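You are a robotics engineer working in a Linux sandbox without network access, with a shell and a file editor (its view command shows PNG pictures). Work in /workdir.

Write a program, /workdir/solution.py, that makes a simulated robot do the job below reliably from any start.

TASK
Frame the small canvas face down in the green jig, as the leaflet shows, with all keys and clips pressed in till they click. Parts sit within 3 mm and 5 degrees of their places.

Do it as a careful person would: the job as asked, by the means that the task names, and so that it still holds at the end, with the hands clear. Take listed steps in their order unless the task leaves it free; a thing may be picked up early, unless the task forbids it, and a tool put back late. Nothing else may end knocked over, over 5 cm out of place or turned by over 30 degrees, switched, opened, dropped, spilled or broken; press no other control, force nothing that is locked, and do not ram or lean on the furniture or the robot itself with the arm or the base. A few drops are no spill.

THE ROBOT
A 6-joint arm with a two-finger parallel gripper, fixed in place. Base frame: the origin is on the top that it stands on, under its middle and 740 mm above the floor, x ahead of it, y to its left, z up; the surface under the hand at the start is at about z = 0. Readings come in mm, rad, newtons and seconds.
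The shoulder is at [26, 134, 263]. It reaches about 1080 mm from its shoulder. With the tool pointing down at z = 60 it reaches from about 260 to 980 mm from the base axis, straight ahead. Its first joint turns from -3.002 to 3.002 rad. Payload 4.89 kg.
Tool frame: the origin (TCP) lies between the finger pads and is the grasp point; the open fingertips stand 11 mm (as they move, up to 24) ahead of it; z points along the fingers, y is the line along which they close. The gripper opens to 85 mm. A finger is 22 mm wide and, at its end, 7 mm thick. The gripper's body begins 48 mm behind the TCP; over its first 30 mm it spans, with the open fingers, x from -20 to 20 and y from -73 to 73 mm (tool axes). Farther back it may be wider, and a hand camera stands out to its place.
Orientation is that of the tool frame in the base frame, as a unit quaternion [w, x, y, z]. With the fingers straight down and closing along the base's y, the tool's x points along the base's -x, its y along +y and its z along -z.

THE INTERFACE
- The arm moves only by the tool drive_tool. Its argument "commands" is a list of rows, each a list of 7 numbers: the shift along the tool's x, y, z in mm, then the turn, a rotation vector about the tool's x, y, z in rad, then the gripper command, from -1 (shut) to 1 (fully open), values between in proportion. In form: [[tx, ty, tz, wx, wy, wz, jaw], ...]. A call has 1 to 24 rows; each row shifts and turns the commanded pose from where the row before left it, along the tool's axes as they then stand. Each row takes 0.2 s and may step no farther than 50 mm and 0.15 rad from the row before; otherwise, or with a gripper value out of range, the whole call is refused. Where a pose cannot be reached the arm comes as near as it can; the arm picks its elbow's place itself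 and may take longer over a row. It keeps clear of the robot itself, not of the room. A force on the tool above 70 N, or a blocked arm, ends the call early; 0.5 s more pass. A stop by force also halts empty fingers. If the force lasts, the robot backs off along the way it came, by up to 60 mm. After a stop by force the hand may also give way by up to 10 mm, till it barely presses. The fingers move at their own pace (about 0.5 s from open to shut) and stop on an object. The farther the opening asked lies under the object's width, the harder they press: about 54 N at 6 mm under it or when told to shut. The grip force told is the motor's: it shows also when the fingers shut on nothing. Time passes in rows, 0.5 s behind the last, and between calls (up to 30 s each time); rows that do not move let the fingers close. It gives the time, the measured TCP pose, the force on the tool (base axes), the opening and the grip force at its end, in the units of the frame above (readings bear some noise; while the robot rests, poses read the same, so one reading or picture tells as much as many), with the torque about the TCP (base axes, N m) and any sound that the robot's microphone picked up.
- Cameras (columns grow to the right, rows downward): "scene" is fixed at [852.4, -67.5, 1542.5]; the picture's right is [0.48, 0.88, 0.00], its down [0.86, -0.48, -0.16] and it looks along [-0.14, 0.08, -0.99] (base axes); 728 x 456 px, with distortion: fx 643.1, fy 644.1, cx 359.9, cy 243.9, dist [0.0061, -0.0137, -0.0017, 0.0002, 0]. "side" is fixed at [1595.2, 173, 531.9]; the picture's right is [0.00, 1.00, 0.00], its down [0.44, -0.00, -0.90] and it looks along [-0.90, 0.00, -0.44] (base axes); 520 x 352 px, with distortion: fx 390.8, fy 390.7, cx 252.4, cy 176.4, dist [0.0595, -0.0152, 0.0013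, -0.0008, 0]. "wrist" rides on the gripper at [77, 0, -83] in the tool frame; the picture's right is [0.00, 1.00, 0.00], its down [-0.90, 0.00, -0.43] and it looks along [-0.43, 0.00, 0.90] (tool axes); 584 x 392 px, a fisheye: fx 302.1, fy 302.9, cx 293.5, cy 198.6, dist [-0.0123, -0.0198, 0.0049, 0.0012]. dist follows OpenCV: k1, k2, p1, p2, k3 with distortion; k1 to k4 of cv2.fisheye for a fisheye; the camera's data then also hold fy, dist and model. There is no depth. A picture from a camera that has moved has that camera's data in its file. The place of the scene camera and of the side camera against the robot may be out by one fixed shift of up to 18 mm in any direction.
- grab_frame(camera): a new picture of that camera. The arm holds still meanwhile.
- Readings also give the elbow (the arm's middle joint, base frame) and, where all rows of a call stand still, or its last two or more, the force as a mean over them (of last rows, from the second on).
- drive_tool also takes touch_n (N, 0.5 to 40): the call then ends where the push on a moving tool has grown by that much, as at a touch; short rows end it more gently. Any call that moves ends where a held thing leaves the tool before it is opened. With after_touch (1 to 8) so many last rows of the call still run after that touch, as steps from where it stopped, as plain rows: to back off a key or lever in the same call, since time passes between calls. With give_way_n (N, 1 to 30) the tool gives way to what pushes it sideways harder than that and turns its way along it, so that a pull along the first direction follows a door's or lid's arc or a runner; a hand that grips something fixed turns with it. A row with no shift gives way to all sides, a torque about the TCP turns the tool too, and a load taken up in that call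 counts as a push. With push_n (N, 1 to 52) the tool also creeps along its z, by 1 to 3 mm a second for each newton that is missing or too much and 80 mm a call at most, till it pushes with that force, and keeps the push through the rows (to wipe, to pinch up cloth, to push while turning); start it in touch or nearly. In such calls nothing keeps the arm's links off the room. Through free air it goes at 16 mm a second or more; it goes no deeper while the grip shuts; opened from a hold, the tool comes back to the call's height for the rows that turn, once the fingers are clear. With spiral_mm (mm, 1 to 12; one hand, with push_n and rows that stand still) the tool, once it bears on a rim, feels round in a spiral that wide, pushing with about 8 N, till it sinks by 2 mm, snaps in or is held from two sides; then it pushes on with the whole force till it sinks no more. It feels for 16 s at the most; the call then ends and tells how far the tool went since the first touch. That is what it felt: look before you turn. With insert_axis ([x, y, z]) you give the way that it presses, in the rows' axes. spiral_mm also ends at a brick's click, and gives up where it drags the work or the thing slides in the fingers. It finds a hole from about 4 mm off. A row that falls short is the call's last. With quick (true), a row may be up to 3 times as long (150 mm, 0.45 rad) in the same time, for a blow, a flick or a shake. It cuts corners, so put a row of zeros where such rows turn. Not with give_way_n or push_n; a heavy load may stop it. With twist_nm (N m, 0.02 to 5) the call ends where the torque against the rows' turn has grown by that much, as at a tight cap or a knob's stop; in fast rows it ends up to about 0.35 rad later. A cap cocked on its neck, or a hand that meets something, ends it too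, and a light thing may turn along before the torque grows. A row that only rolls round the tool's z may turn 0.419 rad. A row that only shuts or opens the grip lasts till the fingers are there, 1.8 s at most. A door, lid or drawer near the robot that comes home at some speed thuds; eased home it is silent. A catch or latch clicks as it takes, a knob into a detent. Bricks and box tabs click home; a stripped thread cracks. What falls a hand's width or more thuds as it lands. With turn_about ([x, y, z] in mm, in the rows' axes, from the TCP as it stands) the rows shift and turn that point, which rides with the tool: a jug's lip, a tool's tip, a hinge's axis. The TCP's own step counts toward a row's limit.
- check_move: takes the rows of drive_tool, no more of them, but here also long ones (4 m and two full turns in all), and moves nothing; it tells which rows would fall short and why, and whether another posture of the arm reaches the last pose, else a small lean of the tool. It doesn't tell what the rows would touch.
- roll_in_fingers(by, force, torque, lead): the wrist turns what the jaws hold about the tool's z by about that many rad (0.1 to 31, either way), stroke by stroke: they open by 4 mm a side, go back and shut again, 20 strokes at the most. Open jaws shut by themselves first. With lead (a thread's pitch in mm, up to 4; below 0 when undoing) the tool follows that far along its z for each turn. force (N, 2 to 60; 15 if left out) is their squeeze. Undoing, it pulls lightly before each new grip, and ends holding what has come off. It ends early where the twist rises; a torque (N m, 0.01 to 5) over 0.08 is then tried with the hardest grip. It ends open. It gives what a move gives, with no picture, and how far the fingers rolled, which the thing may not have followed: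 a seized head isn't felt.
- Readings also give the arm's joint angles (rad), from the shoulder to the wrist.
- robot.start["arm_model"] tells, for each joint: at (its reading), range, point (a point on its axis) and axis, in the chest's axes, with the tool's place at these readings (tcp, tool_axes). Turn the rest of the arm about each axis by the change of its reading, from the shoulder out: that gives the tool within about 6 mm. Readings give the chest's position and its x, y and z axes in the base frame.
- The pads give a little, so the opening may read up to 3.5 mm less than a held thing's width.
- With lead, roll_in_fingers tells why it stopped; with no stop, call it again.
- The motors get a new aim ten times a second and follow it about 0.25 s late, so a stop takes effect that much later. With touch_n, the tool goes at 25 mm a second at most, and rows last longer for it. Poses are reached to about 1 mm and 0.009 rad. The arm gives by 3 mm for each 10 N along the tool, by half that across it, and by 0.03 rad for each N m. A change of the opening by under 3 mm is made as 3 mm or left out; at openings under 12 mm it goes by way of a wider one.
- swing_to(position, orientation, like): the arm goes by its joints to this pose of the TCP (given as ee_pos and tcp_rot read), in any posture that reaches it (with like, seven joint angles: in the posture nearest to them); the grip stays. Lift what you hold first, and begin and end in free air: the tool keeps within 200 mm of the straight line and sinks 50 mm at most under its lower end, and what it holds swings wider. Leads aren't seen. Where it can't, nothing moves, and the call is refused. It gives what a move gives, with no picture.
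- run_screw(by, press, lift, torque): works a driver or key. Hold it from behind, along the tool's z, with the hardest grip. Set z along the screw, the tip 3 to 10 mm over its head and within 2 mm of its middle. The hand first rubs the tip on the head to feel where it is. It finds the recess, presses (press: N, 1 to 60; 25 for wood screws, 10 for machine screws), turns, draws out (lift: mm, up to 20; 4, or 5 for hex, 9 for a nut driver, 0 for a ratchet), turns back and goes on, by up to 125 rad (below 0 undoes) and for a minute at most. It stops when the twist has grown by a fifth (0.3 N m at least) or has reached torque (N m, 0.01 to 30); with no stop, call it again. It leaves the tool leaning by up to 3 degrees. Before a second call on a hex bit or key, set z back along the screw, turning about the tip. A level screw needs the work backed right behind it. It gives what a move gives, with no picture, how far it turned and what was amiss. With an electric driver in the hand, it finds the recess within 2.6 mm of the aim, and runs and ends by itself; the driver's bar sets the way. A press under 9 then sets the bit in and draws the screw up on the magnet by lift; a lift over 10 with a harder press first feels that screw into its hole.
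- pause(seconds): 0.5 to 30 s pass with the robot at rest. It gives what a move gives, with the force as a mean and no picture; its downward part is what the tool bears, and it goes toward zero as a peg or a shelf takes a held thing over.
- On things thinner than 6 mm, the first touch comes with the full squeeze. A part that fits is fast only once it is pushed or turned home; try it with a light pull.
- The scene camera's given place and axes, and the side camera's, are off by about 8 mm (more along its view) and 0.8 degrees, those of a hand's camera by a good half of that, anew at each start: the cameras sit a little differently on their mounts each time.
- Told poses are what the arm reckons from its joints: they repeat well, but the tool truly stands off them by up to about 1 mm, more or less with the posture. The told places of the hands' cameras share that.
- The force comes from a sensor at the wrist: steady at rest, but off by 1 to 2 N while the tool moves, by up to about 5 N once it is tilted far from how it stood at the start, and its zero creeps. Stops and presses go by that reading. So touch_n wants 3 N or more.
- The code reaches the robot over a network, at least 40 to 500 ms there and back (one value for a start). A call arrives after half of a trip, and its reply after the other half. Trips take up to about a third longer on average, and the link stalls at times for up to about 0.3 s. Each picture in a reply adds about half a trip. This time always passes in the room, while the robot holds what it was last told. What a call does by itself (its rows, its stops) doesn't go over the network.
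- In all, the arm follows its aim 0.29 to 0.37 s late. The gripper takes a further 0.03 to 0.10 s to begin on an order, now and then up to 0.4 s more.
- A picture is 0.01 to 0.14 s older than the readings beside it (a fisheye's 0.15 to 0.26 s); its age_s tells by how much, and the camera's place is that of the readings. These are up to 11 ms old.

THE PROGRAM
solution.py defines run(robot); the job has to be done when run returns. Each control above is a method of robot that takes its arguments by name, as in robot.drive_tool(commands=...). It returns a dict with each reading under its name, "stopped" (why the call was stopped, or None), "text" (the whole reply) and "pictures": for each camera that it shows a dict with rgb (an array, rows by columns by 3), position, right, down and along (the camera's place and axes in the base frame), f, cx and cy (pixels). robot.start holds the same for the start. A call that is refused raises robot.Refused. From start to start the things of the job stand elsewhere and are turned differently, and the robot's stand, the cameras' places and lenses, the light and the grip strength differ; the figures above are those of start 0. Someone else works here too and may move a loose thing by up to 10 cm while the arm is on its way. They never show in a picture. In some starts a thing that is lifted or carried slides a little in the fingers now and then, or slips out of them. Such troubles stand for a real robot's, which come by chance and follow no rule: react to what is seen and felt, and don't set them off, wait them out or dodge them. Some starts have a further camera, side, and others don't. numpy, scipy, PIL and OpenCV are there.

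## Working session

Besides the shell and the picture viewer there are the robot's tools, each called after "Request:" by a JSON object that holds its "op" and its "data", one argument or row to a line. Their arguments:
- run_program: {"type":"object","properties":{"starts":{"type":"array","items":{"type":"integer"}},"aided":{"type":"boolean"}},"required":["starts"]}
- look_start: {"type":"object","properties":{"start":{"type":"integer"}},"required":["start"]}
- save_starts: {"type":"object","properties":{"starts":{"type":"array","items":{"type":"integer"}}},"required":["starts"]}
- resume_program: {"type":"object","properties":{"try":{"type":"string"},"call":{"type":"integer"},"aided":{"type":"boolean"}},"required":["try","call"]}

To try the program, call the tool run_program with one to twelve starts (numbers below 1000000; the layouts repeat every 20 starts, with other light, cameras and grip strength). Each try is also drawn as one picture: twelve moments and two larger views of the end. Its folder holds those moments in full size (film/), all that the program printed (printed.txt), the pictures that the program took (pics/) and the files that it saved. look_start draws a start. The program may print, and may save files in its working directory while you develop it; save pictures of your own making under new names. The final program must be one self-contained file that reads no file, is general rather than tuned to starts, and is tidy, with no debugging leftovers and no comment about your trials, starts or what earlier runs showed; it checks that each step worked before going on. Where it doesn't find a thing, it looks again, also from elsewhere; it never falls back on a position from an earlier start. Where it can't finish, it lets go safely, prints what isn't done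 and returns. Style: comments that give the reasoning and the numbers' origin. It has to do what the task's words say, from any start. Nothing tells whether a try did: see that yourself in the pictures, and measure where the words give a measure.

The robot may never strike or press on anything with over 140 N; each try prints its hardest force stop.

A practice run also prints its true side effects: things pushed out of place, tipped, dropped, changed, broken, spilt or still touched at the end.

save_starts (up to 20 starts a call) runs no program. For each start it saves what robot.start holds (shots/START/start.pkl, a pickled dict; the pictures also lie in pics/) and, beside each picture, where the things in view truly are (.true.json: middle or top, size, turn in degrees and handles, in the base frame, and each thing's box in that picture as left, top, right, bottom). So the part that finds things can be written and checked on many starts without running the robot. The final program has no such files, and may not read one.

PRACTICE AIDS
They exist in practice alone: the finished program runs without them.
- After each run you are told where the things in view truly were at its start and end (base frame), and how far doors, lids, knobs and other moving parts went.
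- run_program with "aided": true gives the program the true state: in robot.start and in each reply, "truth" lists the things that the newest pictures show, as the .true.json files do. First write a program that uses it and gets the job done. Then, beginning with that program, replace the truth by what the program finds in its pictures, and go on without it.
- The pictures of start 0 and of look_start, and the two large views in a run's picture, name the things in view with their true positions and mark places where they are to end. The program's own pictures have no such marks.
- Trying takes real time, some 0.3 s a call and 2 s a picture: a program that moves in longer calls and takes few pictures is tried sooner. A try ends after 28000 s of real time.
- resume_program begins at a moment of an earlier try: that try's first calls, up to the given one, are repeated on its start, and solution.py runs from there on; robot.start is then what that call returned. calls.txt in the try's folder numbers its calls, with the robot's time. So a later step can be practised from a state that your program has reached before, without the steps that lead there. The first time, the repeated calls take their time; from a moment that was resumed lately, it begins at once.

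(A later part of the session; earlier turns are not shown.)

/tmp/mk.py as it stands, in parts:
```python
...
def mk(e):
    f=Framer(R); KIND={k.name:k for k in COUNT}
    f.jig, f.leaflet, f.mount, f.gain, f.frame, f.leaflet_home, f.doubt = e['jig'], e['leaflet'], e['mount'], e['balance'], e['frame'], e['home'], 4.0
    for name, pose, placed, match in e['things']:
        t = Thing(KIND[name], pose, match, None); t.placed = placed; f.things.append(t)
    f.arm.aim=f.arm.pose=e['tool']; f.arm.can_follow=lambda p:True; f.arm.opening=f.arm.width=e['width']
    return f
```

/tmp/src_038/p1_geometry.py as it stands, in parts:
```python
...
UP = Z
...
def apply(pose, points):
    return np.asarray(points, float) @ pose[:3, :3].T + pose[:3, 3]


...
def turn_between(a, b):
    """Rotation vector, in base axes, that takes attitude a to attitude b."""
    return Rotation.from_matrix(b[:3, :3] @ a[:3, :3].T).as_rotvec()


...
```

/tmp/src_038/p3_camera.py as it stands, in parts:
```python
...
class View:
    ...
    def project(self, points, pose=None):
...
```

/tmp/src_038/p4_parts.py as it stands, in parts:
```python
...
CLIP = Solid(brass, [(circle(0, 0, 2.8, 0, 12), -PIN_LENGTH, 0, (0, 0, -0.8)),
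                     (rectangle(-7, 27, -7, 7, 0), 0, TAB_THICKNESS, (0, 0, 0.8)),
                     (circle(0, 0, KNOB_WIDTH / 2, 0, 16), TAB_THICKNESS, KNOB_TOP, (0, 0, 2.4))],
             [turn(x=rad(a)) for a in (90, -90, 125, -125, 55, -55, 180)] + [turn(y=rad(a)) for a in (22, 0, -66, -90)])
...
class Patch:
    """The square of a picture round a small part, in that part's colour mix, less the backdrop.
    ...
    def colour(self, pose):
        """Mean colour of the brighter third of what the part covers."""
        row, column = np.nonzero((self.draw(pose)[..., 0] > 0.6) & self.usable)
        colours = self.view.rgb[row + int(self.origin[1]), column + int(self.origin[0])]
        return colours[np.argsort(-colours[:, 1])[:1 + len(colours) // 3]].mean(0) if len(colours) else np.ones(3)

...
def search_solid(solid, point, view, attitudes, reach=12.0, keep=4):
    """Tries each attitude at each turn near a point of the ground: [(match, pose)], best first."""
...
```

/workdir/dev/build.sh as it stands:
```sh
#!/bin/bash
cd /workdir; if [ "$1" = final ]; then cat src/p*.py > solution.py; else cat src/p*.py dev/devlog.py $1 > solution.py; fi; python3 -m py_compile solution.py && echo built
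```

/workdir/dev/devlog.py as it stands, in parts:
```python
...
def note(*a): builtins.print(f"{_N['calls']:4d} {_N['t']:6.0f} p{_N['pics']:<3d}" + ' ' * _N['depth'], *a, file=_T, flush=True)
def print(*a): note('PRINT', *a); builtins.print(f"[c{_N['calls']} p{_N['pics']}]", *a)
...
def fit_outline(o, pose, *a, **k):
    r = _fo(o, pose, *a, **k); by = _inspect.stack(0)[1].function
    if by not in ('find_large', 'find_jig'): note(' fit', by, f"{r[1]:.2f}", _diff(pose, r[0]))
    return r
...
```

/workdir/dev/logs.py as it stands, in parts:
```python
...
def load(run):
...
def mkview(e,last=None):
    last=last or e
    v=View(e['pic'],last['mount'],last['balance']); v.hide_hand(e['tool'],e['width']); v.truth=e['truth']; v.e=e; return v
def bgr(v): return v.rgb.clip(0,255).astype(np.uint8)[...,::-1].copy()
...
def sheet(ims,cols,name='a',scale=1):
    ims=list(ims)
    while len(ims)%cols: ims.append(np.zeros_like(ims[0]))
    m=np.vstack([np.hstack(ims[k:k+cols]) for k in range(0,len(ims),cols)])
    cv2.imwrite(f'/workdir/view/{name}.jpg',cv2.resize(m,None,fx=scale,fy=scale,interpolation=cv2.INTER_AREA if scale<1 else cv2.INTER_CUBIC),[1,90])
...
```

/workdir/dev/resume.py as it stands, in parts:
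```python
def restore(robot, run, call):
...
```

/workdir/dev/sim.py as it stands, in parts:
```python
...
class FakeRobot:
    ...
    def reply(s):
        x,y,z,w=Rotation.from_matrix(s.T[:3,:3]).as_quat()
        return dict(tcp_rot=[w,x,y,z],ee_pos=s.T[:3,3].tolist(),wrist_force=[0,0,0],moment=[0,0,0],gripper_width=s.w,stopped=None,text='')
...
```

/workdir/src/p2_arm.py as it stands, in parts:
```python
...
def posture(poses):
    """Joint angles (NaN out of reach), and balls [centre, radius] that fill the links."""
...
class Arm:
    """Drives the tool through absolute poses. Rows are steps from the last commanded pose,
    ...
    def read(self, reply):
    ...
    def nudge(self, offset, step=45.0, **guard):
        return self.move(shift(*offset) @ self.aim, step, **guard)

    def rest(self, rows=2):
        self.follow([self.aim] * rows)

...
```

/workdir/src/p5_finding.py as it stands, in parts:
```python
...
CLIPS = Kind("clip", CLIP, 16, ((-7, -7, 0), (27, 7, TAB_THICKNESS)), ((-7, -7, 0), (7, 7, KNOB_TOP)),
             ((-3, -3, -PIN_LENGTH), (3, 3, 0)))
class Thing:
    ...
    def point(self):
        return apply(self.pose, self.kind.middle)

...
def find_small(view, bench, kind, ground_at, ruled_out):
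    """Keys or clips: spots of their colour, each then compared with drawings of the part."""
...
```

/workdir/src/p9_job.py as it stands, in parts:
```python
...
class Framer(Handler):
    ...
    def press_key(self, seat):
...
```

```bash
cd /workdir && cat src/p9*
```

```text
# ----------------------------------------------------------------------------------------
# The job, in the leaflet's order: long mouldings, short ones, keys, canvas, clips
# ----------------------------------------------------------------------------------------

TRIES = 20  # for each part
FORCES = (8, 14, 20, 27, 35, 43, 50)  # N; push fits take up to 45


class Seat:
    """Where a part belongs, in the axes of the jig or of the frame."""

    def __init__(self, kind, pose):
        self.kind, self.pose = kind, pose
        self.part, self.done, self.tries = None, False, 0
        self.fast = False  # the part has been pressed home once

    def vacate(self):
        self.part.placed = False
        self.part.failures += 0.5
        self.part, self.done, self.fast = None, False, False


def all_seats():
    x, y = (FRAME_LENGTH - MOULDING_WIDTH) / 2, (FRAME_WIDTH - MOULDING_WIDTH) / 2  # the middle lines
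    sides = [turn(z=rad(angle)) @ shift(y=-off) for angle, off in ((180, y), (0, y), (90, x), (-90, x))]
    seats = [Seat(kind, raised(side, PLATE_TOP)) for kind, side in zip((LONG, LONG, SHORT, SHORT), sides)]
    seats += [Seat(KEYS, level((x * i, y * j, FRAME_TOP - KEY_HEIGHT / 2), -i * j * rad(45)))
              for i, j in ((1, 1), (-1, -1), (1, -1), (-1, 1))]
    seats += [Seat(PICTURE, shift(z=PLATE_TOP + LIP_HEIGHT))]
    return seats + [Seat(CLIPS, side @ level((0, HOLE_OFFSET, FRAME_TOP), rad(90))) for side in sides]


class Framer(Handler):
    def __init__(self, robot):
        super().__init__(robot)
        self.seats = all_seats()
        self.frame = None  # once laid, it has 0.8 mm of play each way in the jig

    def place_of(self, seat):
        return (self.jig if seat.kind in (LONG, SHORT) else self.frame) @ seat.pose

    # ---- getting a part into the hand

    def goals(self, seat):
        """Where a part may be let go. Keys and canvas fit either way round, and a clip can be
        turned once it is in its hole. A key is held by its upper half, so it goes half in."""
        turns = {KEYS: (0, 180), PICTURE: (0, 180), CLIPS: sorted(range(-165, 181, 15), key=abs)}
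        place = raised(self.place_of(seat), {KEYS: KEY_HEIGHT / 2 + 1, CLIPS: 1.0}.get(seat.kind, 0))
        return [place @ turn(z=rad(angle)) for angle in turns.get(seat.kind, [0])]

    def plan_fitting(self, part, seat, boxes):
        grasps = self.reachable(part, grasps_of(part, *FITTING_FACES[part.kind]), boxes)
        return self.plan(part, grasps, self.goals(seat), boxes)

    def seat_holds(self, pose, seat, boxes):
        """The holds that a part lying this way up offers and that have room at the seat."""
        grasps = grasps_of(Thing(seat.kind, pose, 1.0, None), *FITTING_FACES[seat.kind])
        return [g for g, gap in zip(grasps, self.hold_room(self.goals(seat), grasps, boxes).max(0)) if gap > LEAST_ROOM]

    def plan_two_goes(self, part, seat, boxes):
        """A plan to lay the part where it can then be taken as the seat needs it, even if it
        comes to lie a little askew. Failing that, any open spot is a step forward."""
        def handy(spots):
            holds = self.seat_holds(spots[0], seat, boxes)
            turned = [[moved(turn(z=angle) @ spot, spot[:3, 3]) for spot in spots] for angle in (-0.12, 0.12)]
            room = np.min([self.hold_room(poses, holds, boxes).max(1, initial=0) for poses in turned], 0)
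            return [spot for spot, gap in zip(spots, room) if gap > LEAST_ROOM]

        plan = self.plan_aside(part, boxes, pick=handy)
        if plan or not self.seat_is_open(part, seat, boxes):
            return plan
        return self.plan_aside(part, boxes, pick=lambda spots: [s for s in spots if distance(s, part.pose) > 50])

    def seat_is_open(self, part, seat, boxes):
        return bool(self.seat_holds(righted(part.pose, HANDY_WAYS_UP[part.kind][0]), seat, boxes))

    def frame_in_reach(self, boxes):
        """Whether an upright hand has room over each corner and side of the frame."""
        return all(self.room([hand_pose(apply(self.jig, (x, y, 95)), yaw) for yaw in np.radians(range(0, 360, 45))],
                             46, boxes, 5).max() > 5 for x, y in lattice([-138, 0, 138], [-108, 108]))

    def make_way(self, part, seat):
        """Moves whatever keeps the hand from a part: a neighbour, else the leaflet."""
        def possible(boxes):
            return self.can_take(part, boxes) and self.seat_is_open(part, seat, boxes)

        around = [Box(pose, (-60, -60, -60), (60, 60, 60), 60) for pose in (part.pose, self.place_of(seat))]
        near = sorted((thing for thing in self.in_the_way(around) if thing is not part and thing.failures < 2),
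                      key=lambda thing: min(box.gap(thing.points()).min() for box in part.boxes()))
        for thing in near:
            if possible(self.boxes(part, thing)) and self.plan_aside(thing, self.boxes(thing), around):
                return self.set_aside(thing, around)
        if possible(self.boxes(part, leaflet=False)):
            return self.shift_leaflet(self.leaflet_places(), lambda b: self.frame_in_reach(b) and possible(b), part)
        if near and possible(self.boxes(part, *near, leaflet=False)):
            return self.set_aside(near[0], around)
        part.failures += 1
        raise Failed(f"a {part.kind.name} cannot be taken where it lies")

    def fetch(self, seat):
        """Takes a part with a hold that suits the seat, and returns the pose it is to get."""
        def promise(part):
            plan = self.plan_fitting(part, seat, self.boxes(part))
            ease = 0.03 * (1 + plan.worth) if plan else 0
            return min(part.best, 0.88) + 0.02 * part.sure - 0.06 * part.failures + ease

        for _ in range(5):
            self.search(seat.kind)
            room = [Box(self.place_of(seat), low, high, 5) for low, high in seat.kind.boxes]
            strays = sorted(self.in_the_way(room), key=lambda thing: thing.kind is seat.kind)
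            if strays and strays[0].kind is not seat.kind:
                self.set_aside(strays[0])
                continue
            part = strays[0] if strays else max(self.loose(seat.kind), key=promise)
            self.inspect(part)
            plan = self.plan_fitting(part, seat, self.boxes(part))
            if plan:
                self.take(part, plan.grasp)
                return plan.goal
            plan = self.plan_two_goes(part, seat, self.boxes(part))
            if plan:
                self.take(part, plan.grasp)
                self.set_down(plan.goal)
            else:
                self.make_way(part, seat)
        raise Failed(f"no {seat.kind.name} could be taken as it is needed")

    # ---- putting parts in; each is true if the part is down in its place

    def height_over(self, goal):
        return self.held_pose[2, 3] - goal[2, 3]

    def lay_moulding(self, goal):
        """The blocks leave 0.8 mm at each end, so the moulding is led along what is there."""
        def at(along, inward, up, tilt=0.0):
            return goal @ shift(along, inward, up) @ turn(y=rad(tilt))

        if any(seat.part and seat.kind is not self.held.kind for seat in self.seats[:4]):
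            # Down to just over the blocks outside its place, in against the mitres and down
            # between the blocks; then out against these, or its lip would land on the others'.
            self.bring(at(0, -3, 31))
            self.poise(at(0, -3, 28))
            if self.guide(at(0, -3, 13), 3, touch_n=4) and self.height_over(goal) > 16:
                return False
            self.guide(at(0, 0.8, 13), 1)
            self.guide(at(0, 0.8, 7), 2, touch_n=12)
            self.guide(at(0, -1, 7), 1)
            self.guide(at(0, -1, 0), 2, touch_n=12)
            if self.height_over(goal) > 3:  # an end stands on a block; it drops in once the other bears on its own
                for along, inward in ((0, 0.8), (2.5, 0.8), (-2.5, 0.8), (0, -1)):
                    self.guide(at(along, inward, 3.5), 1)
                self.guide(at(0, -1, 0), 2, touch_n=12)
            if self.height_over(goal) > 3:
                return False
            self.guide(at(0, 0, 0), 2)
        else:
            # One end dips in and bears on its block; then the other end clears the block there.
            self.bring(at(-5, 2, 35, 3.5))
            self.poise(at(-5, 2, 30, 3.5))
            if self.guide(at(-5, 2, 13, 3.5), 3, touch_n=4) and self.height_over(goal) > 16:
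                return False
            self.guide(at(1, 2, 13, 3.5), 1)
            self.guide(at(1.8, 2, 1), 2)
            if self.height_over(goal) > 3.5:
                return False
            self.guide(at(0, -1.2, 0.5), 1)
            self.guide(at(0, -0.5, 0), 1)
        return True

    def sink(self, goal, start, end, enough, force):
        """Lowers the held part from `start` to `end` mm over its goal. If it bears on a rim
        while more than `enough` too high, it feels round for the opening."""
        self.poise(raised(goal, start))
        unloaded = self.arm.force[2]  # the sensor is off by up to 5 N with the hand tilted far
        if self.guide(raised(goal, end), 1.2, touch_n=4) and self.height_over(goal) > enough:
            self.guide(raised(goal, end), 0.6, touch_n=force + 1)  # on the chamfer it only needs more push
        if self.height_over(goal) > enough:
            self.arm.push(max(force + unloaded, 2.0), spiral=4)
        if self.height_over(goal) > enough:
            self.feel_hold()
            return False
        return True

    def set_key(self, goal):
        """With the key 25 mm over the slot the camera sees both, so that its own error drops out."""
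        self.bring(raised(goal, KEY_HEIGHT / 2 + 24))
        slot, share, _ = fit_outline(SLOT, raised(goal, -1), [self.snap()], (1, 1, 0, 0, 0, 0.01), (2.5, 2, 1.5))
        return self.sink(raised(slot, 1) if share > 0.5 else goal, KEY_HEIGHT / 2 + 6, 0.5, 4, 10)

    def lay_canvas(self, goal):
        self.bring(raised(goal, CANVAS_HEIGHT + 10))
        return self.sink(goal, CANVAS_HEIGHT + 4, -1, 4, 8)

    def stand_clip(self, goal):
        """The pin has 0.4 mm of play. Between the fingers the camera sees both hole and knob."""
        self.bring(raised(goal, PIN_LENGTH + 14))
        view, across = self.snap(), self.arm.pose[:3, 1]
        hole, share, _ = fit_outline(HOLE, raised(goal, -1), [view], (1.5, 1.5, 0, 0, 0, 0), (2.5, 2, 1.5))
        off = knob_offset(view, apply(self.held_pose, KNOB_TOP * UP), across) * across
        return self.sink(shift(*-off) @ raised(hole, 1) if share > 0.7 else goal, PIN_LENGTH + 3, 1.5, 4, 7)

    # ---- finishing and checking

    def check_frame(self, seat=None):
        """Looks whether each moulding that was laid lies in its place, and where the frame is."""
        self.set_jaws(85)
        view = self.look(apply(self.jig, (0, 0, FRAME_TOP)), 310)
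        keyed = any(seat.part for seat in self.seats if seat.kind is KEYS)
        amiss = []
        for seat in [seat for seat in self.seats[:4] if seat.part and not keyed]:
            place = self.place_of(seat)
            pose, share, _ = fit_outline(seat.kind.look, place, [view], (2, 2, 0, 0, 0, 0.01), (4, 3, 2, 1.5))
            seat.part.pose = pose
            if share < 0.45 or distance(pose, place) > 2.5 or norm(turn_between(pose, place)) > rad(1):
                amiss.append(seat.kind.name)
                seat.vacate()
        self.update(view)
        if amiss:
            raise Failed(f"a {amiss[0]} does not lie in its place")
        if all(seat.part for seat in self.seats[:4]):
            self.frame, _, _ = fit_outline(FRAME, self.jig, [view], (0.8, 0.8, 0, 0, 0, 0.004), (3, 2, 1.5))

    def press(self, top):
        """Presses on a point with the shut fingertips, harder step by step, till a click is
        heard. Returns whether it was, and how far above the point the fingertips ended."""
        arm = self.arm
        self.set_jaws(0)
        # With its elbow bent by over 2.55 rad the arm chatters on a hard stop. Leaning the hand
        # by 12 degrees opens the elbow; it then presses with the outer edge of one fingertip.
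        tools = np.array([hand_pose(top, yaw) @ turn(x=lean) @ shift(y=-7 * np.sign(lean), z=-finger_reach(0))
                          for yaw, lean in lattice(np.radians(range(0, 360, 15)), np.radians([0, -12, 12]))])
        costs = 20 * np.maximum(posture(tools)[0][:, 2] - 2.54, 0) + 50 * (1 + tools[:, 2, 2])
        costs += [0.3 * norm(turn_between(arm.aim, tool)) for tool in tools]
        tool = tools[np.where(self.room(raised(tools, 3), 0, self.boxes()) > 0, costs, 99).argmin()]
        self.travel(raised(tool, 18))
        arm.settle(raised(tool, 18), 0.5)
        before = arm.clicks
        arm.nudge(-18 * UP, 2.5, touch_n=4)
        for force in FORCES:
            # What stands high is cocked or beside its place, and only gets a light push.
            if arm.clicks > before or force > 15 and arm.pose[2, 3] > tool[2, 3] + 4:
                break
            arm.push(force)
        height = arm.pose[2, 3] - tool[2, 3]
        arm.nudge((20 + GIVE * max(arm.force[2], 0)) * UP, 8)
        return arm.clicks > before, height

    def press_key(self, seat):
        top = apply(self.place_of(seat), KEY_HEIGHT / 2 * UP)
        clicked, height = self.press(top)
        if clicked and height < 2:
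            return
        self.set_jaws(85)
        view = self.look(top, 160)
        _, share, _ = fit_outline(KEY_FACE, self.place_of(seat), [view], (1, 1, 0, 0, 0, 0.02), (2.5, 2, 1.5))
        if share < 0.5 or height > 4:
            seat.vacate()
            self.update(view, [KEYS])
            raise Failed("a key is not in its slot")
        if height > 0.3:  # flush after the hardest push, it has clicked before or unheard
            raise Failed("a key did not click")

    def check_canvas(self, seat):
        self.set_jaws(85)
        place = self.place_of(seat)
        view = self.look(place[:3, 3], 300)
        pose, share, _ = fit_outline(CANVAS, place, [view], (2, 2, 3, 0.03, 0.03, 0.01), (4, 3, 2, 1.5))
        off = pose[:3, 3] - place[:3, 3]
        if share < 0.6 or norm(off[:2]) > 3 or off[2] > 3 or norm(turn_between(pose, place)) > rad(1.5):
            seat.vacate()
            self.update(view)
            raise Failed("the canvas does not lie in the frame")

    def turn_clip(self, part, place):
        """Takes the standing clip by its knob, the fingertips above its tab, and turns it."""
        arm = self.arm
        grasps = [Grasp(hand_pose((3 + finger_reach(KNOB_WIDTH)) * UP, yaw), 26, KNOB_WIDTH, 1.0)
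                  for yaw in np.radians(range(0, 360, 30))]
        plan = self.plan(part, self.reachable(part, grasps, self.boxes(part)), [place], self.boxes(part))
        if not plan:
            raise Failed("there is no room to turn a clip")
        self.set_jaws(plan.grasp.opening)
        self.travel(raised(part.pose @ plan.grasp.tool, self.hover_height(part, plan.grasp)))
        self.close_on(part, plan.grasp)
        try:
            arm.follow(glide(arm.aim, place @ inv(part.pose) @ arm.aim, finger_points(KNOB_WIDTH), 5, 0.12))
        finally:
            self.let_go()

    def press_clip(self, seat):
        """The tab is turned over the canvas first, for a clip that has clicked is fast."""
        place = self.place_of(seat)
        for _ in range(4):
            view = self.look(place[:3, 3], 150)
            pose = find_tab(view, place[:3, 3])
            if pose is None:
                seat.vacate()
                self.update(view, [CLIPS])
                raise Failed("a clip does not stand in its hole")
            seat.part.pose = pose
            if norm(turn_between(pose, place)) < rad(4.5 if seat.fast else 2.5):
                break
            self.turn_clip(seat.part, moved(place, pose[:3, 3]))
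        else:
            raise Failed("a clip's tab does not point inward")
        clicked, height = self.press(np.r_[pose[:2, 3], FRAME_TOP + KNOB_TOP])
        if not clicked and not -4 < height < 0:  # before the click it stands a millimetre higher
            raise Failed("a clip did not click")

    def fill(self, seat):
        put_in, finish = {LONG: (self.lay_moulding, self.check_frame), SHORT: (self.lay_moulding, self.check_frame),
                          KEYS: (self.set_key, self.press_key), PICTURE: (self.lay_canvas, self.check_canvas),
                          CLIPS: (self.stand_clip, self.press_clip)}[seat.kind]
        if not seat.part:
            if seat.kind is PICTURE:
                self.check_frame()  # the keys have drawn the frame together
            goal = self.fetch(seat)
            for _ in range(2):
                if put_in(goal):
                    break
                self.arm.nudge(15 * UP, 5)
            else:
                raise Failed(f"a {seat.kind.name} did not go into its place")
            seat.part, self.held.placed = self.held, True
            self.let_go()
            seat.part.pose = moved(goal, self.place_of(seat)[:3, 3])
        finish(seat)
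        seat.done, seat.fast = True, seat.kind.small

    # ---- the whole job

    def set_up(self):
        self.calibrate(self.get_bearings())
        self.leaflet_home = self.leaflet
        self.survey(RIGHT_SIDE)

    def free_shoulder(self):
        """The leaflet may stand so near the robot that the arm cannot swing to the mouldings."""
        hands = np.array([hand_pose(apply(self.jig, (x, y, 100)), 0) for x, y in ((-500, -80), (-400, 120))])
        needed = np.nanmin(posture(hands)[0][:, 0])
        if self.swing_range(self.boxes())[0] > needed:
            self.shift_leaflet(self.leaflet_places(),
                               lambda boxes: self.swing_range(boxes)[0] < needed and self.frame_in_reach(boxes))

    def put_leaflet_back(self):
        if distance(self.leaflet, self.leaflet_home) > 15:
            self.shift_leaflet(self.leaflet_home[None], lambda boxes: True)

    def persist(self, step, tries):
        """Repeats a step till it works, with the hand made free between the tries."""
        trouble = None
        for _ in range(tries):
            try:
                if trouble:
                    self.recover(trouble)
                return step()
            except TROUBLES as failure:
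                trouble = str(failure)
                print("trying again:", trouble)
        raise Failed(trouble)

    def next_part(self):
        seat = next(seat for seat in self.seats if not seat.done)
        seat.tries += 1
        if seat.tries <= TRIES:
            self.fill(seat)

    def assemble(self):
        self.persist(self.set_up, 3)
        self.persist(self.free_shoulder, TRIES)
        self.survey(LEFT_SIDE)
        while not all(seat.done for seat in self.seats):
            pops = self.arm.pops
            self.persist(self.next_part, TRIES)
            if self.arm.pops > pops:  # a push fit has come undone, so all are pressed again
                for seat in self.seats:
                    seat.done &= not seat.fast
            if any(seat.tries > TRIES for seat in self.seats):
                raise Failed("a part keeps coming out of its place")

    def withdraw(self):
        """Leaves the hand empty, open and well above the work."""
        arm = self.arm
        if self.held:
            try:
                self.recover("")
            except TROUBLES:
                if self.held:  # straight down onto whatever is there, so that it does not fall
                    arm.nudge(-self.held_pose[2, 3] * UP, 3, touch_n=4)
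                    self.let_go()
        self.back_off()
        if self.leaflet_home is not None:
            try:
                self.persist(self.put_leaflet_back, 8)
            except Failed:
                print("not done: the leaflet is not back in its place")
            self.set_jaws(85)
            self.look(self.jig[:3, 3], 360)


def run(robot):
    framer = Framer(robot)
    try:
        framer.assemble()
    except TROUBLES as trouble:
        print("giving up:", trouble)
    try:
        framer.withdraw()
    except TROUBLES as trouble:
        print("the hand stays where it is:", trouble)
    missing = [seat.kind.name for seat in framer.seats if not seat.done]
    print("not done: " + ", ".join(missing) if missing else "the canvas is framed")
```

```bash
cd /workdir && sed -n 255,265p src/p4* && sed -n 1,16p src/p5* && cat dev/t2.sh dev/resume.py dev/mk.py dev/logs.py; cat /tmp/x1.py; ls runs | tail -20; ls runs/039_start44; grep -v "fit fit_large" runs/039_start44/trace.txt | cut -c1-200
```

```text
    centre, fits = apply(pose, solid.middle), []
    ground = np.r_[centre[:2], apply(pose, solid.corners)[:, 2].min()]
    for _, guess in search_solid(solid, ground, views[0], solid.attitudes + TIPPED, keep=12):
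        sight = apply(guess, solid.middle) - views[0].pose[:3, 3]
        patch = Patch(views[1], solid, apply(guess, solid.middle), 44)
        slid = [shift(*sight * height / sight[2]) @ guess for height in np.arange(-20, 21, 1.5)]
        guess = max(slid, key=lambda pose: np.sum(patch.image * patch.draw(pose).sum(-1)))
        fits.append(fit_solid(solid, guess, views, (3, 3, 3, 0.25, 0.25, 0.25), 10))
    return max(fits, key=lambda fit: fit[1])


# ----------------------------------------------------------------------------------------
# Finding things in pictures
# ----------------------------------------------------------------------------------------

class Kind:
    """A sort of thing: its look (an Outline or a Solid), the least distance between the middles
    of two of them, boxes (low, high) that fill it, and its look from close by if that differs."""

    def __init__(self, name, look, apart, *boxes, close_look=None):
        self.name, self.look, self.apart, self.boxes = name, look, apart, boxes
        self.close_look = close_look or look
        self.small = isinstance(look, Solid)
        self.middle = (np.min([low for low, _ in boxes], 0) + np.max([high for _, high in boxes], 0)) / 2


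def moulding_kind(name, length):
#!/bin/bash
grep -v "> check\|fit fit_freely\|fit find_leaflet" /workdir/runs/$1/trace.txt | awk -v a=$2 -v b=$3 '$1>=a && $1<=b' | sed -E 's/ +/ /g; s/stopped in row ([0-9]+): the force on the tool changed by as much as was asked; th/TOUCH r\1/; s/^ //' | cut -d" " -f1,3- | cut -c1-${4:-150}

def restore(robot, run, call):
    L = []
    with open(f'/workdir/runs/{run}/log.pkl', 'rb') as fh:
        while True:
            try: L.append(pickle.load(fh))
            except EOFError: break
    e = [x for x in L if x['call'] <= call][-1]
    f = Framer(_Robot(robot)); KIND = {k.name: k for k in COUNT}
    f.jig, f.leaflet, f.mount, f.gain, f.frame, f.leaflet_home, f.doubt = e['jig'], e['leaflet'], e['mount'], e['balance'], e['frame'], e['home'], 4.0
    for name, pose, placed, match in e['things']:
        t = Thing(KIND[name], pose, match, None); t.placed = placed; f.things.append(t)
        if placed:
            seat = min((s for s in f.seats if s.kind is t.kind), key=lambda s: distance(f.jig @ s.pose, pose)); seat.part, seat.done = t, True
    if e['held']:
        f.arm.opening = 0.0; f.grasp = e['held'][1]; f.held_width = f.arm.width; f.release = 26
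        f.held = Thing(KIND[e['held'][0]], np.eye(4), 1, None); f.held.pose = f.source = f.held_pose
    return f
exec(open('/workdir/dev/logs.py').read().split("if __name__")[0])
class R:
    start=dict(tcp_rot=[0,0,1,0],ee_pos=[600,200,300],wrist_force=[0,0,0],moment=[0,0,0],gripper_width=26,stopped=None)
    class Refused(Exception): pass
def mk(e):
    f=Framer(R); KIND={k.name:k for k in COUNT}
    f.jig, f.leaflet, f.mount, f.gain, f.frame, f.leaflet_home, f.doubt = e['jig'], e['leaflet'], e['mount'], e['balance'], e['frame'], e['home'], 4.0
    for name, pose, placed, match in e['things']:
        t = Thing(KIND[name], pose, match, None); t.placed = placed; f.things.append(t)
    f.arm.aim=f.arm.pose=e['tool']; f.arm.can_follow=lambda p:True; f.arm.opening=f.arm.width=e['width']
    return f
exec(open('/workdir/dev/lib.py').read())
import os
def load(run):
    L=[]
    with open(f'/workdir/runs/{run}/log.pkl','rb') as f:
        while True:
            try: L.append(pickle.load(f))
            except EOFError: break
    if run[:3]<'033':
        w=CAST.get(run,[np.array([1.05,1,.95])]*3)[2]
        for e in L: e['balance']=np.ravel(e['balance'])[-2:][0]*w[1]/w
    return L
CAST=pickle.load(open('/workdir/dev/cast.pkl','rb'))
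def mkview(e,last=None):
    last=last or e
    v=View(e['pic'],last['mount'],last['balance']); v.hide_hand(e['tool'],e['width']); v.truth=e['truth']; v.e=e; return v
def bgr(v): return v.rgb.clip(0,255).astype(np.uint8)[...,::-1].copy()
def dots(im,v,P,c):
    for p in v.project(np.asarray(P)): cv2.circle(im,tuple(int(x) for x in p.round()),0,c,1)
def sheet(ims,cols,name='a',scale=1):
    ims=list(ims)
    while len(ims)%cols: ims.append(np.zeros_like(ims[0]))
    m=np.vstack([np.hstack(ims[k:k+cols]) for k in range(0,len(ims),cols)])
    cv2.imwrite(f'/workdir/view/{name}.jpg',cv2.resize(m,None,fx=scale,fy=scale,interpolation=cv2.INTER_AREA if scale<1 else cv2.INTER_CUBIC),[1,90])
def label(im,t): cv2.putText(im,str(t),(5,20),0,0.6,(0,255,255),2); return im
if __name__=='__main__' and len(sys.argv)>1 and sys.argv[0].endswith('logs.py'):
    L=load(sys.argv[1]); idx=eval(sys.argv[2]) if len(sys.argv)>2 else range(len(L))
    sheet([label(bgr(mkview(L[i])),f"{i} {L[i]['by'][:40]}") for i in idx],int(sys.argv[3]) if len(sys.argv)>3 else 4,scale=float(sys.argv[4]) if len(sys.argv)>4 else .7)

def restore(robot, run, call):
    L = []
    with open(f'/workdir/runs/{run}/log.pkl', 'rb') as fh:
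        while True:
            try: L.append(pickle.load(fh))
            except EOFError: break
    e = [x for x in L if x['call'] <= call][-1]
    f = Framer(_Robot(robot)); KIND = {k.name: k for k in COUNT}
    f.jig, f.leaflet, f.mount, f.gain, f.frame, f.leaflet_home, f.doubt = e['jig'], e['leaflet'], e['mount'], e['balance'], e['frame'], e['home'], 4.0
    for name, pose, placed, match in e['things']:
        t = Thing(KIND[name], pose, match, None); t.placed = placed; f.things.append(t)
        if placed:
            seat = min((s for s in f.seats if s.kind is t.kind), key=lambda s: distance(f.jig @ s.pose, pose)); seat.part, seat.done = t, True
    if e['held']:
        f.arm.opening = 0.0; f.grasp = e['held'][1]; f.held_width = f.arm.width; f.release = 26
        f.held = Thing(KIND[e['held'][0]], np.eye(4), 1, None); f.held.pose = f.source = f.held_pose
    return f
def run(robot):
    f = restore(robot, '038_start44', 1045); f.arm.opening = 26.0
    for s in f.seats: s.fast = s.done and s.kind.small
    try:
        f.persist(f.next_part, 2)
    except Failed as e: print('FAILED', e)
    print([s.done for s in f.seats])
    for s in f.seats: s.done &= not s.fast
    while not all(s.done for s in f.seats): f.persist(f.next_part, 2)
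    f.withdraw()
037_start39
037_start40
037_start41
037_start43
037_start47
037_start48
037_start52
038_start40
038_start42
038_start44
038_start45
038_start46
038_start49
038_start50
038_start53
038_start54
038_start55
038_start56
038_start57
039_start44
calls.txt
film
film.png
log.pkl
pics
printed.txt
solution.py
trace.txt
   0      0 p0   fill <seat clip [-136.   -0.]>
   4   1663 p1    search_near 
   9   1670 p2   PRINT trying again: a clip was not where it had been
   9   1670 p2   recover a clip
   9   1670 p2   fill <seat clip [-136.   -0.]>
  13   1676 p3    take <clip [380. 300.  11.] m0.99 f0> <g o26 w1.20>
  18   1685 p4      fit take 0.97 [-0.1  0.2  0.  -0.  -0.   0. ]
  18   1685 p4      fit take 0.98 [ 0.1 -0.1  0.   0.  -0.   0.1]
  18   1685 p4     close_on <clip [380. 300.  11.] m0.99 f0> <g o26 w1.20>
  27   1698 p4      =  [386.3 291.8  12. ]/128.4 F [0.97 0.54 0.07] M [-0.09  0.15  0.02] w 13.9
  27   1698 p4    set_down [337.8  94.6  12.1]/68.3
  41   1719 p5    search_near 
  46   1725 p6   PRINT trying again: a clip was not where it had been
  46   1725 p6   PRINT FAILED a clip was not where it had been
  46   1725 p6   PRINT [True, True, True, True, True, True, True, True, True, True, True, True, False]
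  46   1725 p6   fill <seat key [138. 108.]>
  46   1725 p6    press 
  59   1749 p6     = False -0.399  F [ 1.2  0.6 -0.5] M [-0.1   0.21  0.01] w 0.0
  64   1754 p7     fit press_key 1.00 [ 0.2 -1.5  0.   0.   0.   0.5]
  64   1754 p7   fill <seat key [-138. -108.]>
  64   1754 p7    press 
  77   1776 p7     = False -0.299  F [ 1.   0.5 -0.9] M [-0.09  0.18  0.01] w 0.0
  82   1782 p8     fit press_key 1.00 [ 1.  -1.7  0.   0.   0.   0.4]
  82   1782 p8   fill <seat key [ 138. -108.]>
  82   1782 p8    press 
  96   1805 p8   PRINT trying again: the arm fell short
  96   1805 p8   recover the ar
  96   1805 p8   fill <seat key [ 138. -108.]>
  96   1805 p8    press 
 108   1823 p8   PRINT trying again: the arm fell short
```

```bash
cd /workdir && sed -n 1,400p runs/039_start44/calls.txt | tail -45 | cut -c1-330
```

```text
356 582.6 s drive_tool
357 583.8 s drive_tool
358 586.3 s drive_tool
359 587.6 s drive_tool
360 588.8 s drive_tool
361 589.9 s drive_tool
362 591.0 s drive_tool
363 592.1 s drive_tool
364 593.5 s drive_tool
365 593.8 s check_move
366 598.3 s drive_tool
367 599.5 s drive_tool
368 600.6 s drive_tool
369 601.7 s drive_tool
370 602.9 s drive_tool
371 604.0 s drive_tool
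372 606.1 s drive_tool
373 607.5 s drive_tool
374 609.0 s drive_tool
375 609.4 s check_move
376 611.9 s drive_tool
377 613.1 s drive_tool
378 613.3 s grab_frame
379 615.7 s check_move
380 618.4 s drive_tool
381 619.5 s drive_tool
382 619.8 s grab_frame
383 622.2 s drive_tool
384 623.5 s drive_tool
385 624.6 s drive_tool
386 625.8 s drive_tool
387 626.9 s drive_tool
388 628.0 s drive_tool
389 629.4 s drive_tool
390 629.7 s check_move
391 633.6 s drive_tool
392 637.3 s drive_tool
393 638.4 s drive_tool
394 638.8 s grab_frame
395 640.3 s drive_tool
396 643.6 s drive_tool
397 644.9 s drive_tool
398 646.5 s drive_tool
399 647.8 s drive_tool
400 648.1 s check_move
```

```bash
cd /workdir && sed -i "s/by not in ('find_large', 'find_jig')/by not in ('find_large', 'find_jig', 'fit_large')/" dev/devlog.py && tail -32 runs/039_start44/calls.txt | cut -c1-200; cat runs/039_start44/printed.txt | tail; cat dev/lib.py | head -30
```

```text
1122 1776.5 s drive_tool
1123 1778.3 s drive_tool
1124 1778.8 s check_move
1125 1780.5 s drive_tool
1126 1781.7 s drive_tool
1127 1781.9 s grab_frame
1128 1783.9 s drive_tool
1129 1784.2 s check_move
1130 1787.1 s drive_tool
1131 1788.2 s drive_tool
1132 1789.4 s drive_tool
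1133 1791.9 s drive_tool
1134 1793.5 s drive_tool
1135 1795.0 s drive_tool
1136 1796.5 s drive_tool
1137 1798.0 s drive_tool
1138 1799.6 s drive_tool
1139 1801.1 s drive_tool
1140 1802.6 s drive_tool
1141 1804.6 s drive_tool
1142 1804.9 s check_move
1143 1807.0 s drive_tool
1144 1808.1 s drive_tool
1145 1810.7 s drive_tool
1146 1812.2 s drive_tool
1147 1813.7 s drive_tool
1148 1815.2 s drive_tool
1149 1816.8 s drive_tool
1150 1818.3 s drive_tool
1151 1819.8 s drive_tool
1152 1821.4 s drive_tool
1153 1823.3 s drive_tool
  File "<frozen runpy>", line 203, in _run_module_as_main
  File "<frozen runpy>", line 88, in _run_code
  File "solution.py", line 2488, in run
    while not all(s.done for s in f.seats): f.persist(f.next_part, 2)
                                            ~~~~~~~~~^^^^^^^^^^^^^^^^
  File "solution.py", line 2340, in persist
    raise Failed(trouble)
<run_path>.Failed: the arm fell short
import glob,sys,pickle,time
for f in sorted(glob.glob('/workdir/src/p*.py')): exec(compile(open(f).read(),f,'exec'))
np.set_printoptions(precision=2, suppress=True, linewidth=170)
```

```bash
cd /workdir && cat > /tmp/c1.py <<'E'
exec(open('/workdir/dev/mk.py').read())
L=load('039_start44')
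ims=[]
for i in (3,4,5):
    e=L[i]; v=mkview(e); f=mk(e)
    t=[x for x in e['truth'] if x['name']=='canvas clip']
    print(i,e['by'],[(x['centre'],x['yaw'],x['tilt']) for x in t])
    print('  things',[(n,apply(p,CLIP.middle).round(1),round(m,2)) for n,p,pl,m in e['things'] if n=='clip' and not pl])
    found=find_small(v,f.jig,CLIPS,f.ground_at,lambda k,p:False)
    print('  found',[(x.point.round(1),round(x.match,2),x.pose[2,:3].round(2)) for x in found])
    c=np.array([774,406,16.]) if i>3 else np.array(t[0]['centre'])
    px=v.project(c).astype(int); im=bgr(v)
    im=cv2.copyMakeBorder(im,60,60,60,60,0)[px[1]:px[1]+120,px[0]:px[0]+120]
    ims.append(cv2.resize(im,None,fx=4,fy=4,interpolation=cv2.INTER_CUBIC))
sheet(ims,3)
E
OMP_NUM_THREADS=1 python3 /tmp/c1.py
```

```text
3 take<fetch<fill<next_part<persist<run [([530.0, 177.0, 37.0], -133.0, 0), ([654.0, 591.0, 11.0], -97.0, 180), ([687.0, 199.0, 37.0], 134.0, 0), ([666.0, 42.0, 37.0], 45.0, 0)]
  things [('clip', array([654.9, 590.8,  11. ]), np.float64(0.99))]
  found [(array([655.1, 591. ,  11. ]), np.float64(0.96), array([ 0.,  0., -1.]))]Traceback (most recent call last):
  File "/tmp/c1.py", line 14, in <module>
    ims.append(cv2.resize(im,None,fx=4,fy=4,interpolation=cv2.INTER_CUBIC))
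               ~~~~~~~~~~^^^^^^^^^^^^^^^^^^^^^^^^^^^^^^^^^^^^^^^^^^^^^^^^^
cv2.error: OpenCV(4.12.0) /io/opencv/modules/imgproc/src/resize.cpp:4208: error: (-215:Assertion failed) !ssize.empty() in function 'resize'
```

```bash
cd /workdir && cat > /tmp/c1.py <<'E'
exec(open('/workdir/dev/mk.py').read())
L=load('039_start44')
ims=[]
for i in (4,5):
    e=L[i]; v=mkview(e); f=mk(e)
    t=[x for x in e['truth'] if x['name']=='canvas clip']
    print(i,e['by'],[(x['centre'],x['yaw'],x['tilt']) for x in t])
    print('  things',[(n,apply(p,CLIP.middle).round(1),round(m,2)) for n,p,pl,m in e['things'] if n=='clip' and not pl])
    found=find_small(v,f.jig,CLIPS,f.ground_at,lambda k,p:False)
    print('  found',[(x.point.round(1),round(x.match,2),x.pose[2,:3].round(2)) for x in found])
    c=np.array([774,406,16.])
    px=v.project(c).astype(int); im=bgr(v)
    im=cv2.copyMakeBorder(im,60,60,60,60,0)[px[1]:px[1]+120,px[0]:px[0]+120]
    ims.append(cv2.resize(im,None,fx=4,fy=4,interpolation=cv2.INTER_CUBIC))
    for m,p in search_solid(CLIP,c*[1,1,0],v,CLIP.attitudes): print('   ',round(m,2),p[2,:3].round(2),apply(p,CLIP.middle).round(1),Patch(v,CLIP,apply(p,CLIP.middle),22).colour(p))
sheet(ims,2)
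E
OMP_NUM_THREADS=1 python3 /tmp/c1.py
```

```text
4 look<inspect<fetch<fill<next_part<persist<run [([530.0, 177.0, 37.0], -133.0, 0), ([774.0, 406.0, 16.0], -157.0, 66), ([687.0, 199.0, 37.0], 134.0, 0), ([666.0, 42.0, 37.0], 45.0, 0)]
  things [('clip', array([768. , 421.5,  19.5]), 0.95)]
  found [(array([775.5, 405.9,  16.2]), np.float64(0.73), array([0.91, 0.  , 0.41]))]
    0.78 [0.91 0.   0.41] [775.5 405.9  16.2] [128.71  92.75  39.68]
    0.78 [0.91 0.   0.41] [775.5 405.9  16.2] [128.56  92.66  39.68]
    0.67 [1. 0. 0.] [775.2 406.2  17. ] [144.18 108.1   54.11]
    0.67 [1. 0. 0.] [775.2 406.2  17. ] [144.61 108.42  54.29]
5 look<search_near<inspect<fetch<fill<next_part [([530.0, 177.0, 37.0], -133.0, 0), ([774.0, 406.0, 16.0], -157.0, 66), ([687.0, 199.0, 37.0], 134.0, 0), ([666.0, 42.0, 37.0], 45.0, 0)]
  things []
  found [(array([538.5, 186.6,  47. ]), np.float64(0.89), array([0., 0., 1.])), (array([775.2, 405.8,  16.2]), np.float64(0.83), array([0.91, 0.  , 0.41])), (array([617.6, 319.6,  39. ]), np.float64(0.54), array([1., 0., 0.])), (array([489. , 265.7,   7. ]), np.float64(0.59), array([0., 1., 0.])), (array([585.3, 150.8,  32. ]), np.float64(0.62), array([0., 0., 1.]))]
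    0.83 [0.91 0.   0.41] [775.2 405.7  16.2] [144.45 110.14  61.17]
    0.83 [0.91 0.   0.41] [775.2 405.8  16.2] [144.64 110.09  60.85]
    0.78 [1. 0. 0.] [775.7 407.   17. ] [157.07 120.55  67.4 ]
    0.75 [1. 0. 0.] [774.2 407.9  17. ] [157.63 122.24  71.35]
```

View /workdir/view/a.jpg

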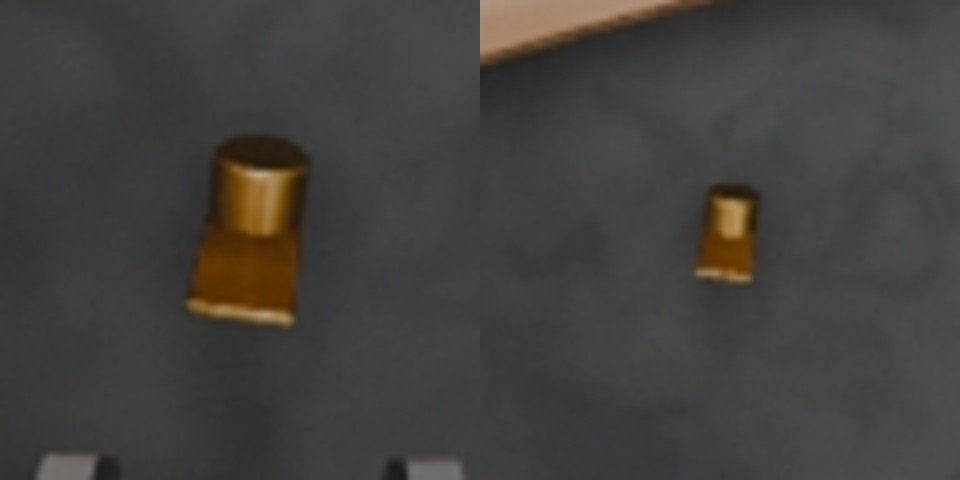

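```bash
cd /workdir && cat dev/resume.py > /tmp/x2.py && cat >> /tmp/x2.py <<'E'
def run(robot):
    f = restore(robot, '039_start44', 82); f.arm.opening = 85.0
    rd = Arm.read
    def read(self, reply):
        rd(self, reply); note('   pose', self.pose[:3,3], 'aim', self.aim[:3,3], 'tw', turn_between(self.aim, self.pose)*1000, 'F', self.force, posture(self.pose[None])[0][0], reply['text'][:0])
    Arm.read = read
    try: f.press_key(f.seats[6])
    except Failed as e: print('FAILED', e)
    f.arm.rest(2)
    f.arm.nudge(10*UP)
E
dev/build.sh /tmp/x2.py
```

```text
built
```

Request:
{"op": "resume_program", "data": {
  "try": "039_start44",
  "call": 1127,
  "aided": true
}}

```text
start 44: the program ran to its end; ended at 1807 s after 16 calls; force stops 0; side effects: none; picture: runs/040_start44/film.png
truly, at the start (base frame, mm): long frame moulding middle [397.0, 1.0, 12.0], turned 134.0 degrees; short frame moulding middle [295.0, -144.0, 12.0], turned 133.0 degrees; long frame moulding middle [349.0, -76.0, 12.0], turned -41.0 degrees; short frame moulding middle [278.0, -290.0, 12.0], turned -32.0 degrees; small canvas middle [917.0, 339.0, 9.0], turned -145.0 degrees; dovetail key middle [653.0, 364.0, 8.0], turned -10.0 degrees; canvas clip middle [500.0, 469.0, 7.0], turned 49.0 degrees; dovetail key middle [842.0, 476.0, 8.0], turned -50.0 degrees; canvas clip middle [707.0, 645.0, 7.0], turned -108.0 degrees; dovetail key middle [888.0, 545.0, 8.0], turned 97.0 degrees; canvas clip middle [811.0, 193.0, 7.0], turned 69.0 degrees; dovetail key middle [505.0, 575.0, 8.0], turned 30.0 degrees; canvas clip middle [765.0, 409.0, 7.0], turned -133.0 degrees; leaflet middle [297.0, 297.0, 133.0], turned 41.0 degrees; clip holder middle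 [728.0, 488.0, 8.0], turned 45.0 degrees
truly, at the end (base frame, mm): long frame moulding middle [524.0, 183.0, 24.0], turned -135.0 degrees; short frame moulding middle [503.0, 14.0, 24.0], turned -45.0 degrees; long frame moulding middle [672.0, 36.0, 24.0], turned 45.0 degrees; short frame moulding middle [693.0, 205.0, 24.0], turned 135.0 degrees; small canvas middle [598.0, 110.0, 27.0], turned 45.0 degrees; dovetail key middle [619.0, 283.0, 28.0], turned -44.0 degrees; canvas clip middle [530.0, 177.0, 37.0], turned -133.0 degrees; dovetail key middle [772.0, 131.0, 28.0], turned 45.0 degrees; canvas clip middle [774.0, 406.0, 16.0], turned -157.0 degrees; canvas clip middle [687.0, 199.0, 37.0], turned 134.0 degrees; dovetail key middle [577.0, -64.0, 28.0], turned -45.0 degrees; canvas clip middle [666.0, 42.0, 37.0], turned 45.0 degrees; clip holder middle [728.0, 488.0, 8.0], turned 45.0 degrees
[c14 p0] FAILED the arm fell short
```

```bash
cd /workdir && cut -c1-220 runs/040_start44/trace.txt
```

```text
   0      0 p0   press 
   1   1784 p0       pose [ 600.1 -104.4   93.7] aim [ 600.2 -104.3   92.9] tw [0. 0. 0.] F [ 1.23  0.06 -0.92] [-0.51  0.53  1.84  2.1   1.41  0.51] 
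   3   1787 p0       pose [773.7 131.   77.5] aim [ 600.2 -104.3   92.9] tw [-270.46 -143.1    -5.71] F [1.  0.5 0.1] [-0.    0.8   1.43  2.22  1.57  1.04] 
   4   1788 p0       pose [772.8 131.5  77.3] aim [772.69 131.41  78.  ] tw [-1.73  1.   -0.03] F [1.4 0.6 0. ] [-0.    0.8   1.44  2.23  1.57  1.04] 
   5   1789 p0       pose [772.6 131.5  78.4] aim [771.68 131.82  78.5 ] tw [ 0.54  8.93 -0.06] F [ 1.3  0.5 -0.2] [-0.    0.79  1.44  2.23  1.57  1.04] 
   6   1792 p0       pose [773.  131.5  61.3] aim [771.59 131.75  79.06] tw [-0.85  9.73 -0.07] F [1.2 0.7 0.4] [-0.    0.82  1.44  2.26  1.57  1.04] 
   7   1794 p0       pose [773.1 131.3  59.4] aim [771.59 131.75  61.06] tw [ 0.88  8.73 -0.06] F [-1.7   0.38  7.78] [-0.    0.82  1.44  2.27  1.57  1.04] 
   8   1795 p0       pose [773.1 131.3  59.4] aim [773.1  131.3   57.07] tw [ 0.88  8.73 -0.06] F [-3.55  0.21 12.89] [-0.    0.82  1.44  2.27  1.57  1.04] 
   9   1796 p0       pose [773.1 131.3  59.4] aim [773.1  131.3   55.53] tw [ 0.88  8.73 -0.06] F [-5.79  0.06 18.58] [-0.    0.82  1.44  2.27  1.57  1.04] 
  10   1798 p0       pose [773.1 131.3  59.4] aim [773.1  131.3   53.83] tw [ 0.88  8.73 -0.06] F [-8.74 -0.11 26.22] [-0.    0.82  1.44  2.27  1.57  1.04] 
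  11   1800 p0       pose [773.1 131.3  59.4] aim [773.1  131.3   51.53] tw [0.87 8.73 1.67] F [-11.34  -0.29  33.36] [-0.    0.82  1.44  2.27  1.57  1.04] 
  12   1801 p0       pose [773.2 131.4  59.4] aim [773.1  131.3   49.39] tw [0.87 8.73 1.67] F [-14.54  -0.54  41.83] [-0.    0.82  1.44  2.26  1.57  1.04] 
  13   1803 p0       pose [773.2 131.4  59.4] aim [773.2  131.4   46.85] tw [0.87 8.73 1.67] F [-17.01  -0.72  48.51] [-0.    0.82  1.44  2.26  1.57  1.04] 
  14   1805 p0       pose [772.7 130.5  71. ] aim [773.2  131.4   44.85] tw [-1.85  8.   -0.08] F [ 0.9  0.6 -0.1] [-0.    0.8   1.44  2.25  1.57  1.04] 
  14   1805 p0   PRINT FAILED the arm fell short
  15   1806 p0      pose [772.6 130.5  70.9] aim [772.7 130.5  71. ] tw [ 1.    1.73 -0.  ] F [ 1.02  0.69 -0.08] [-0.    0.8   1.44  2.24  1.57  1.04] 
  16   1807 p0      pose [772.3 130.6  80.5] aim [772.7 130.5  71. ] tw [ 1.    1.73 -0.  ] F [ 1.2  0.6 -0.4] [-0.    0.79  1.44  2.23  1.57  1.04] 
```

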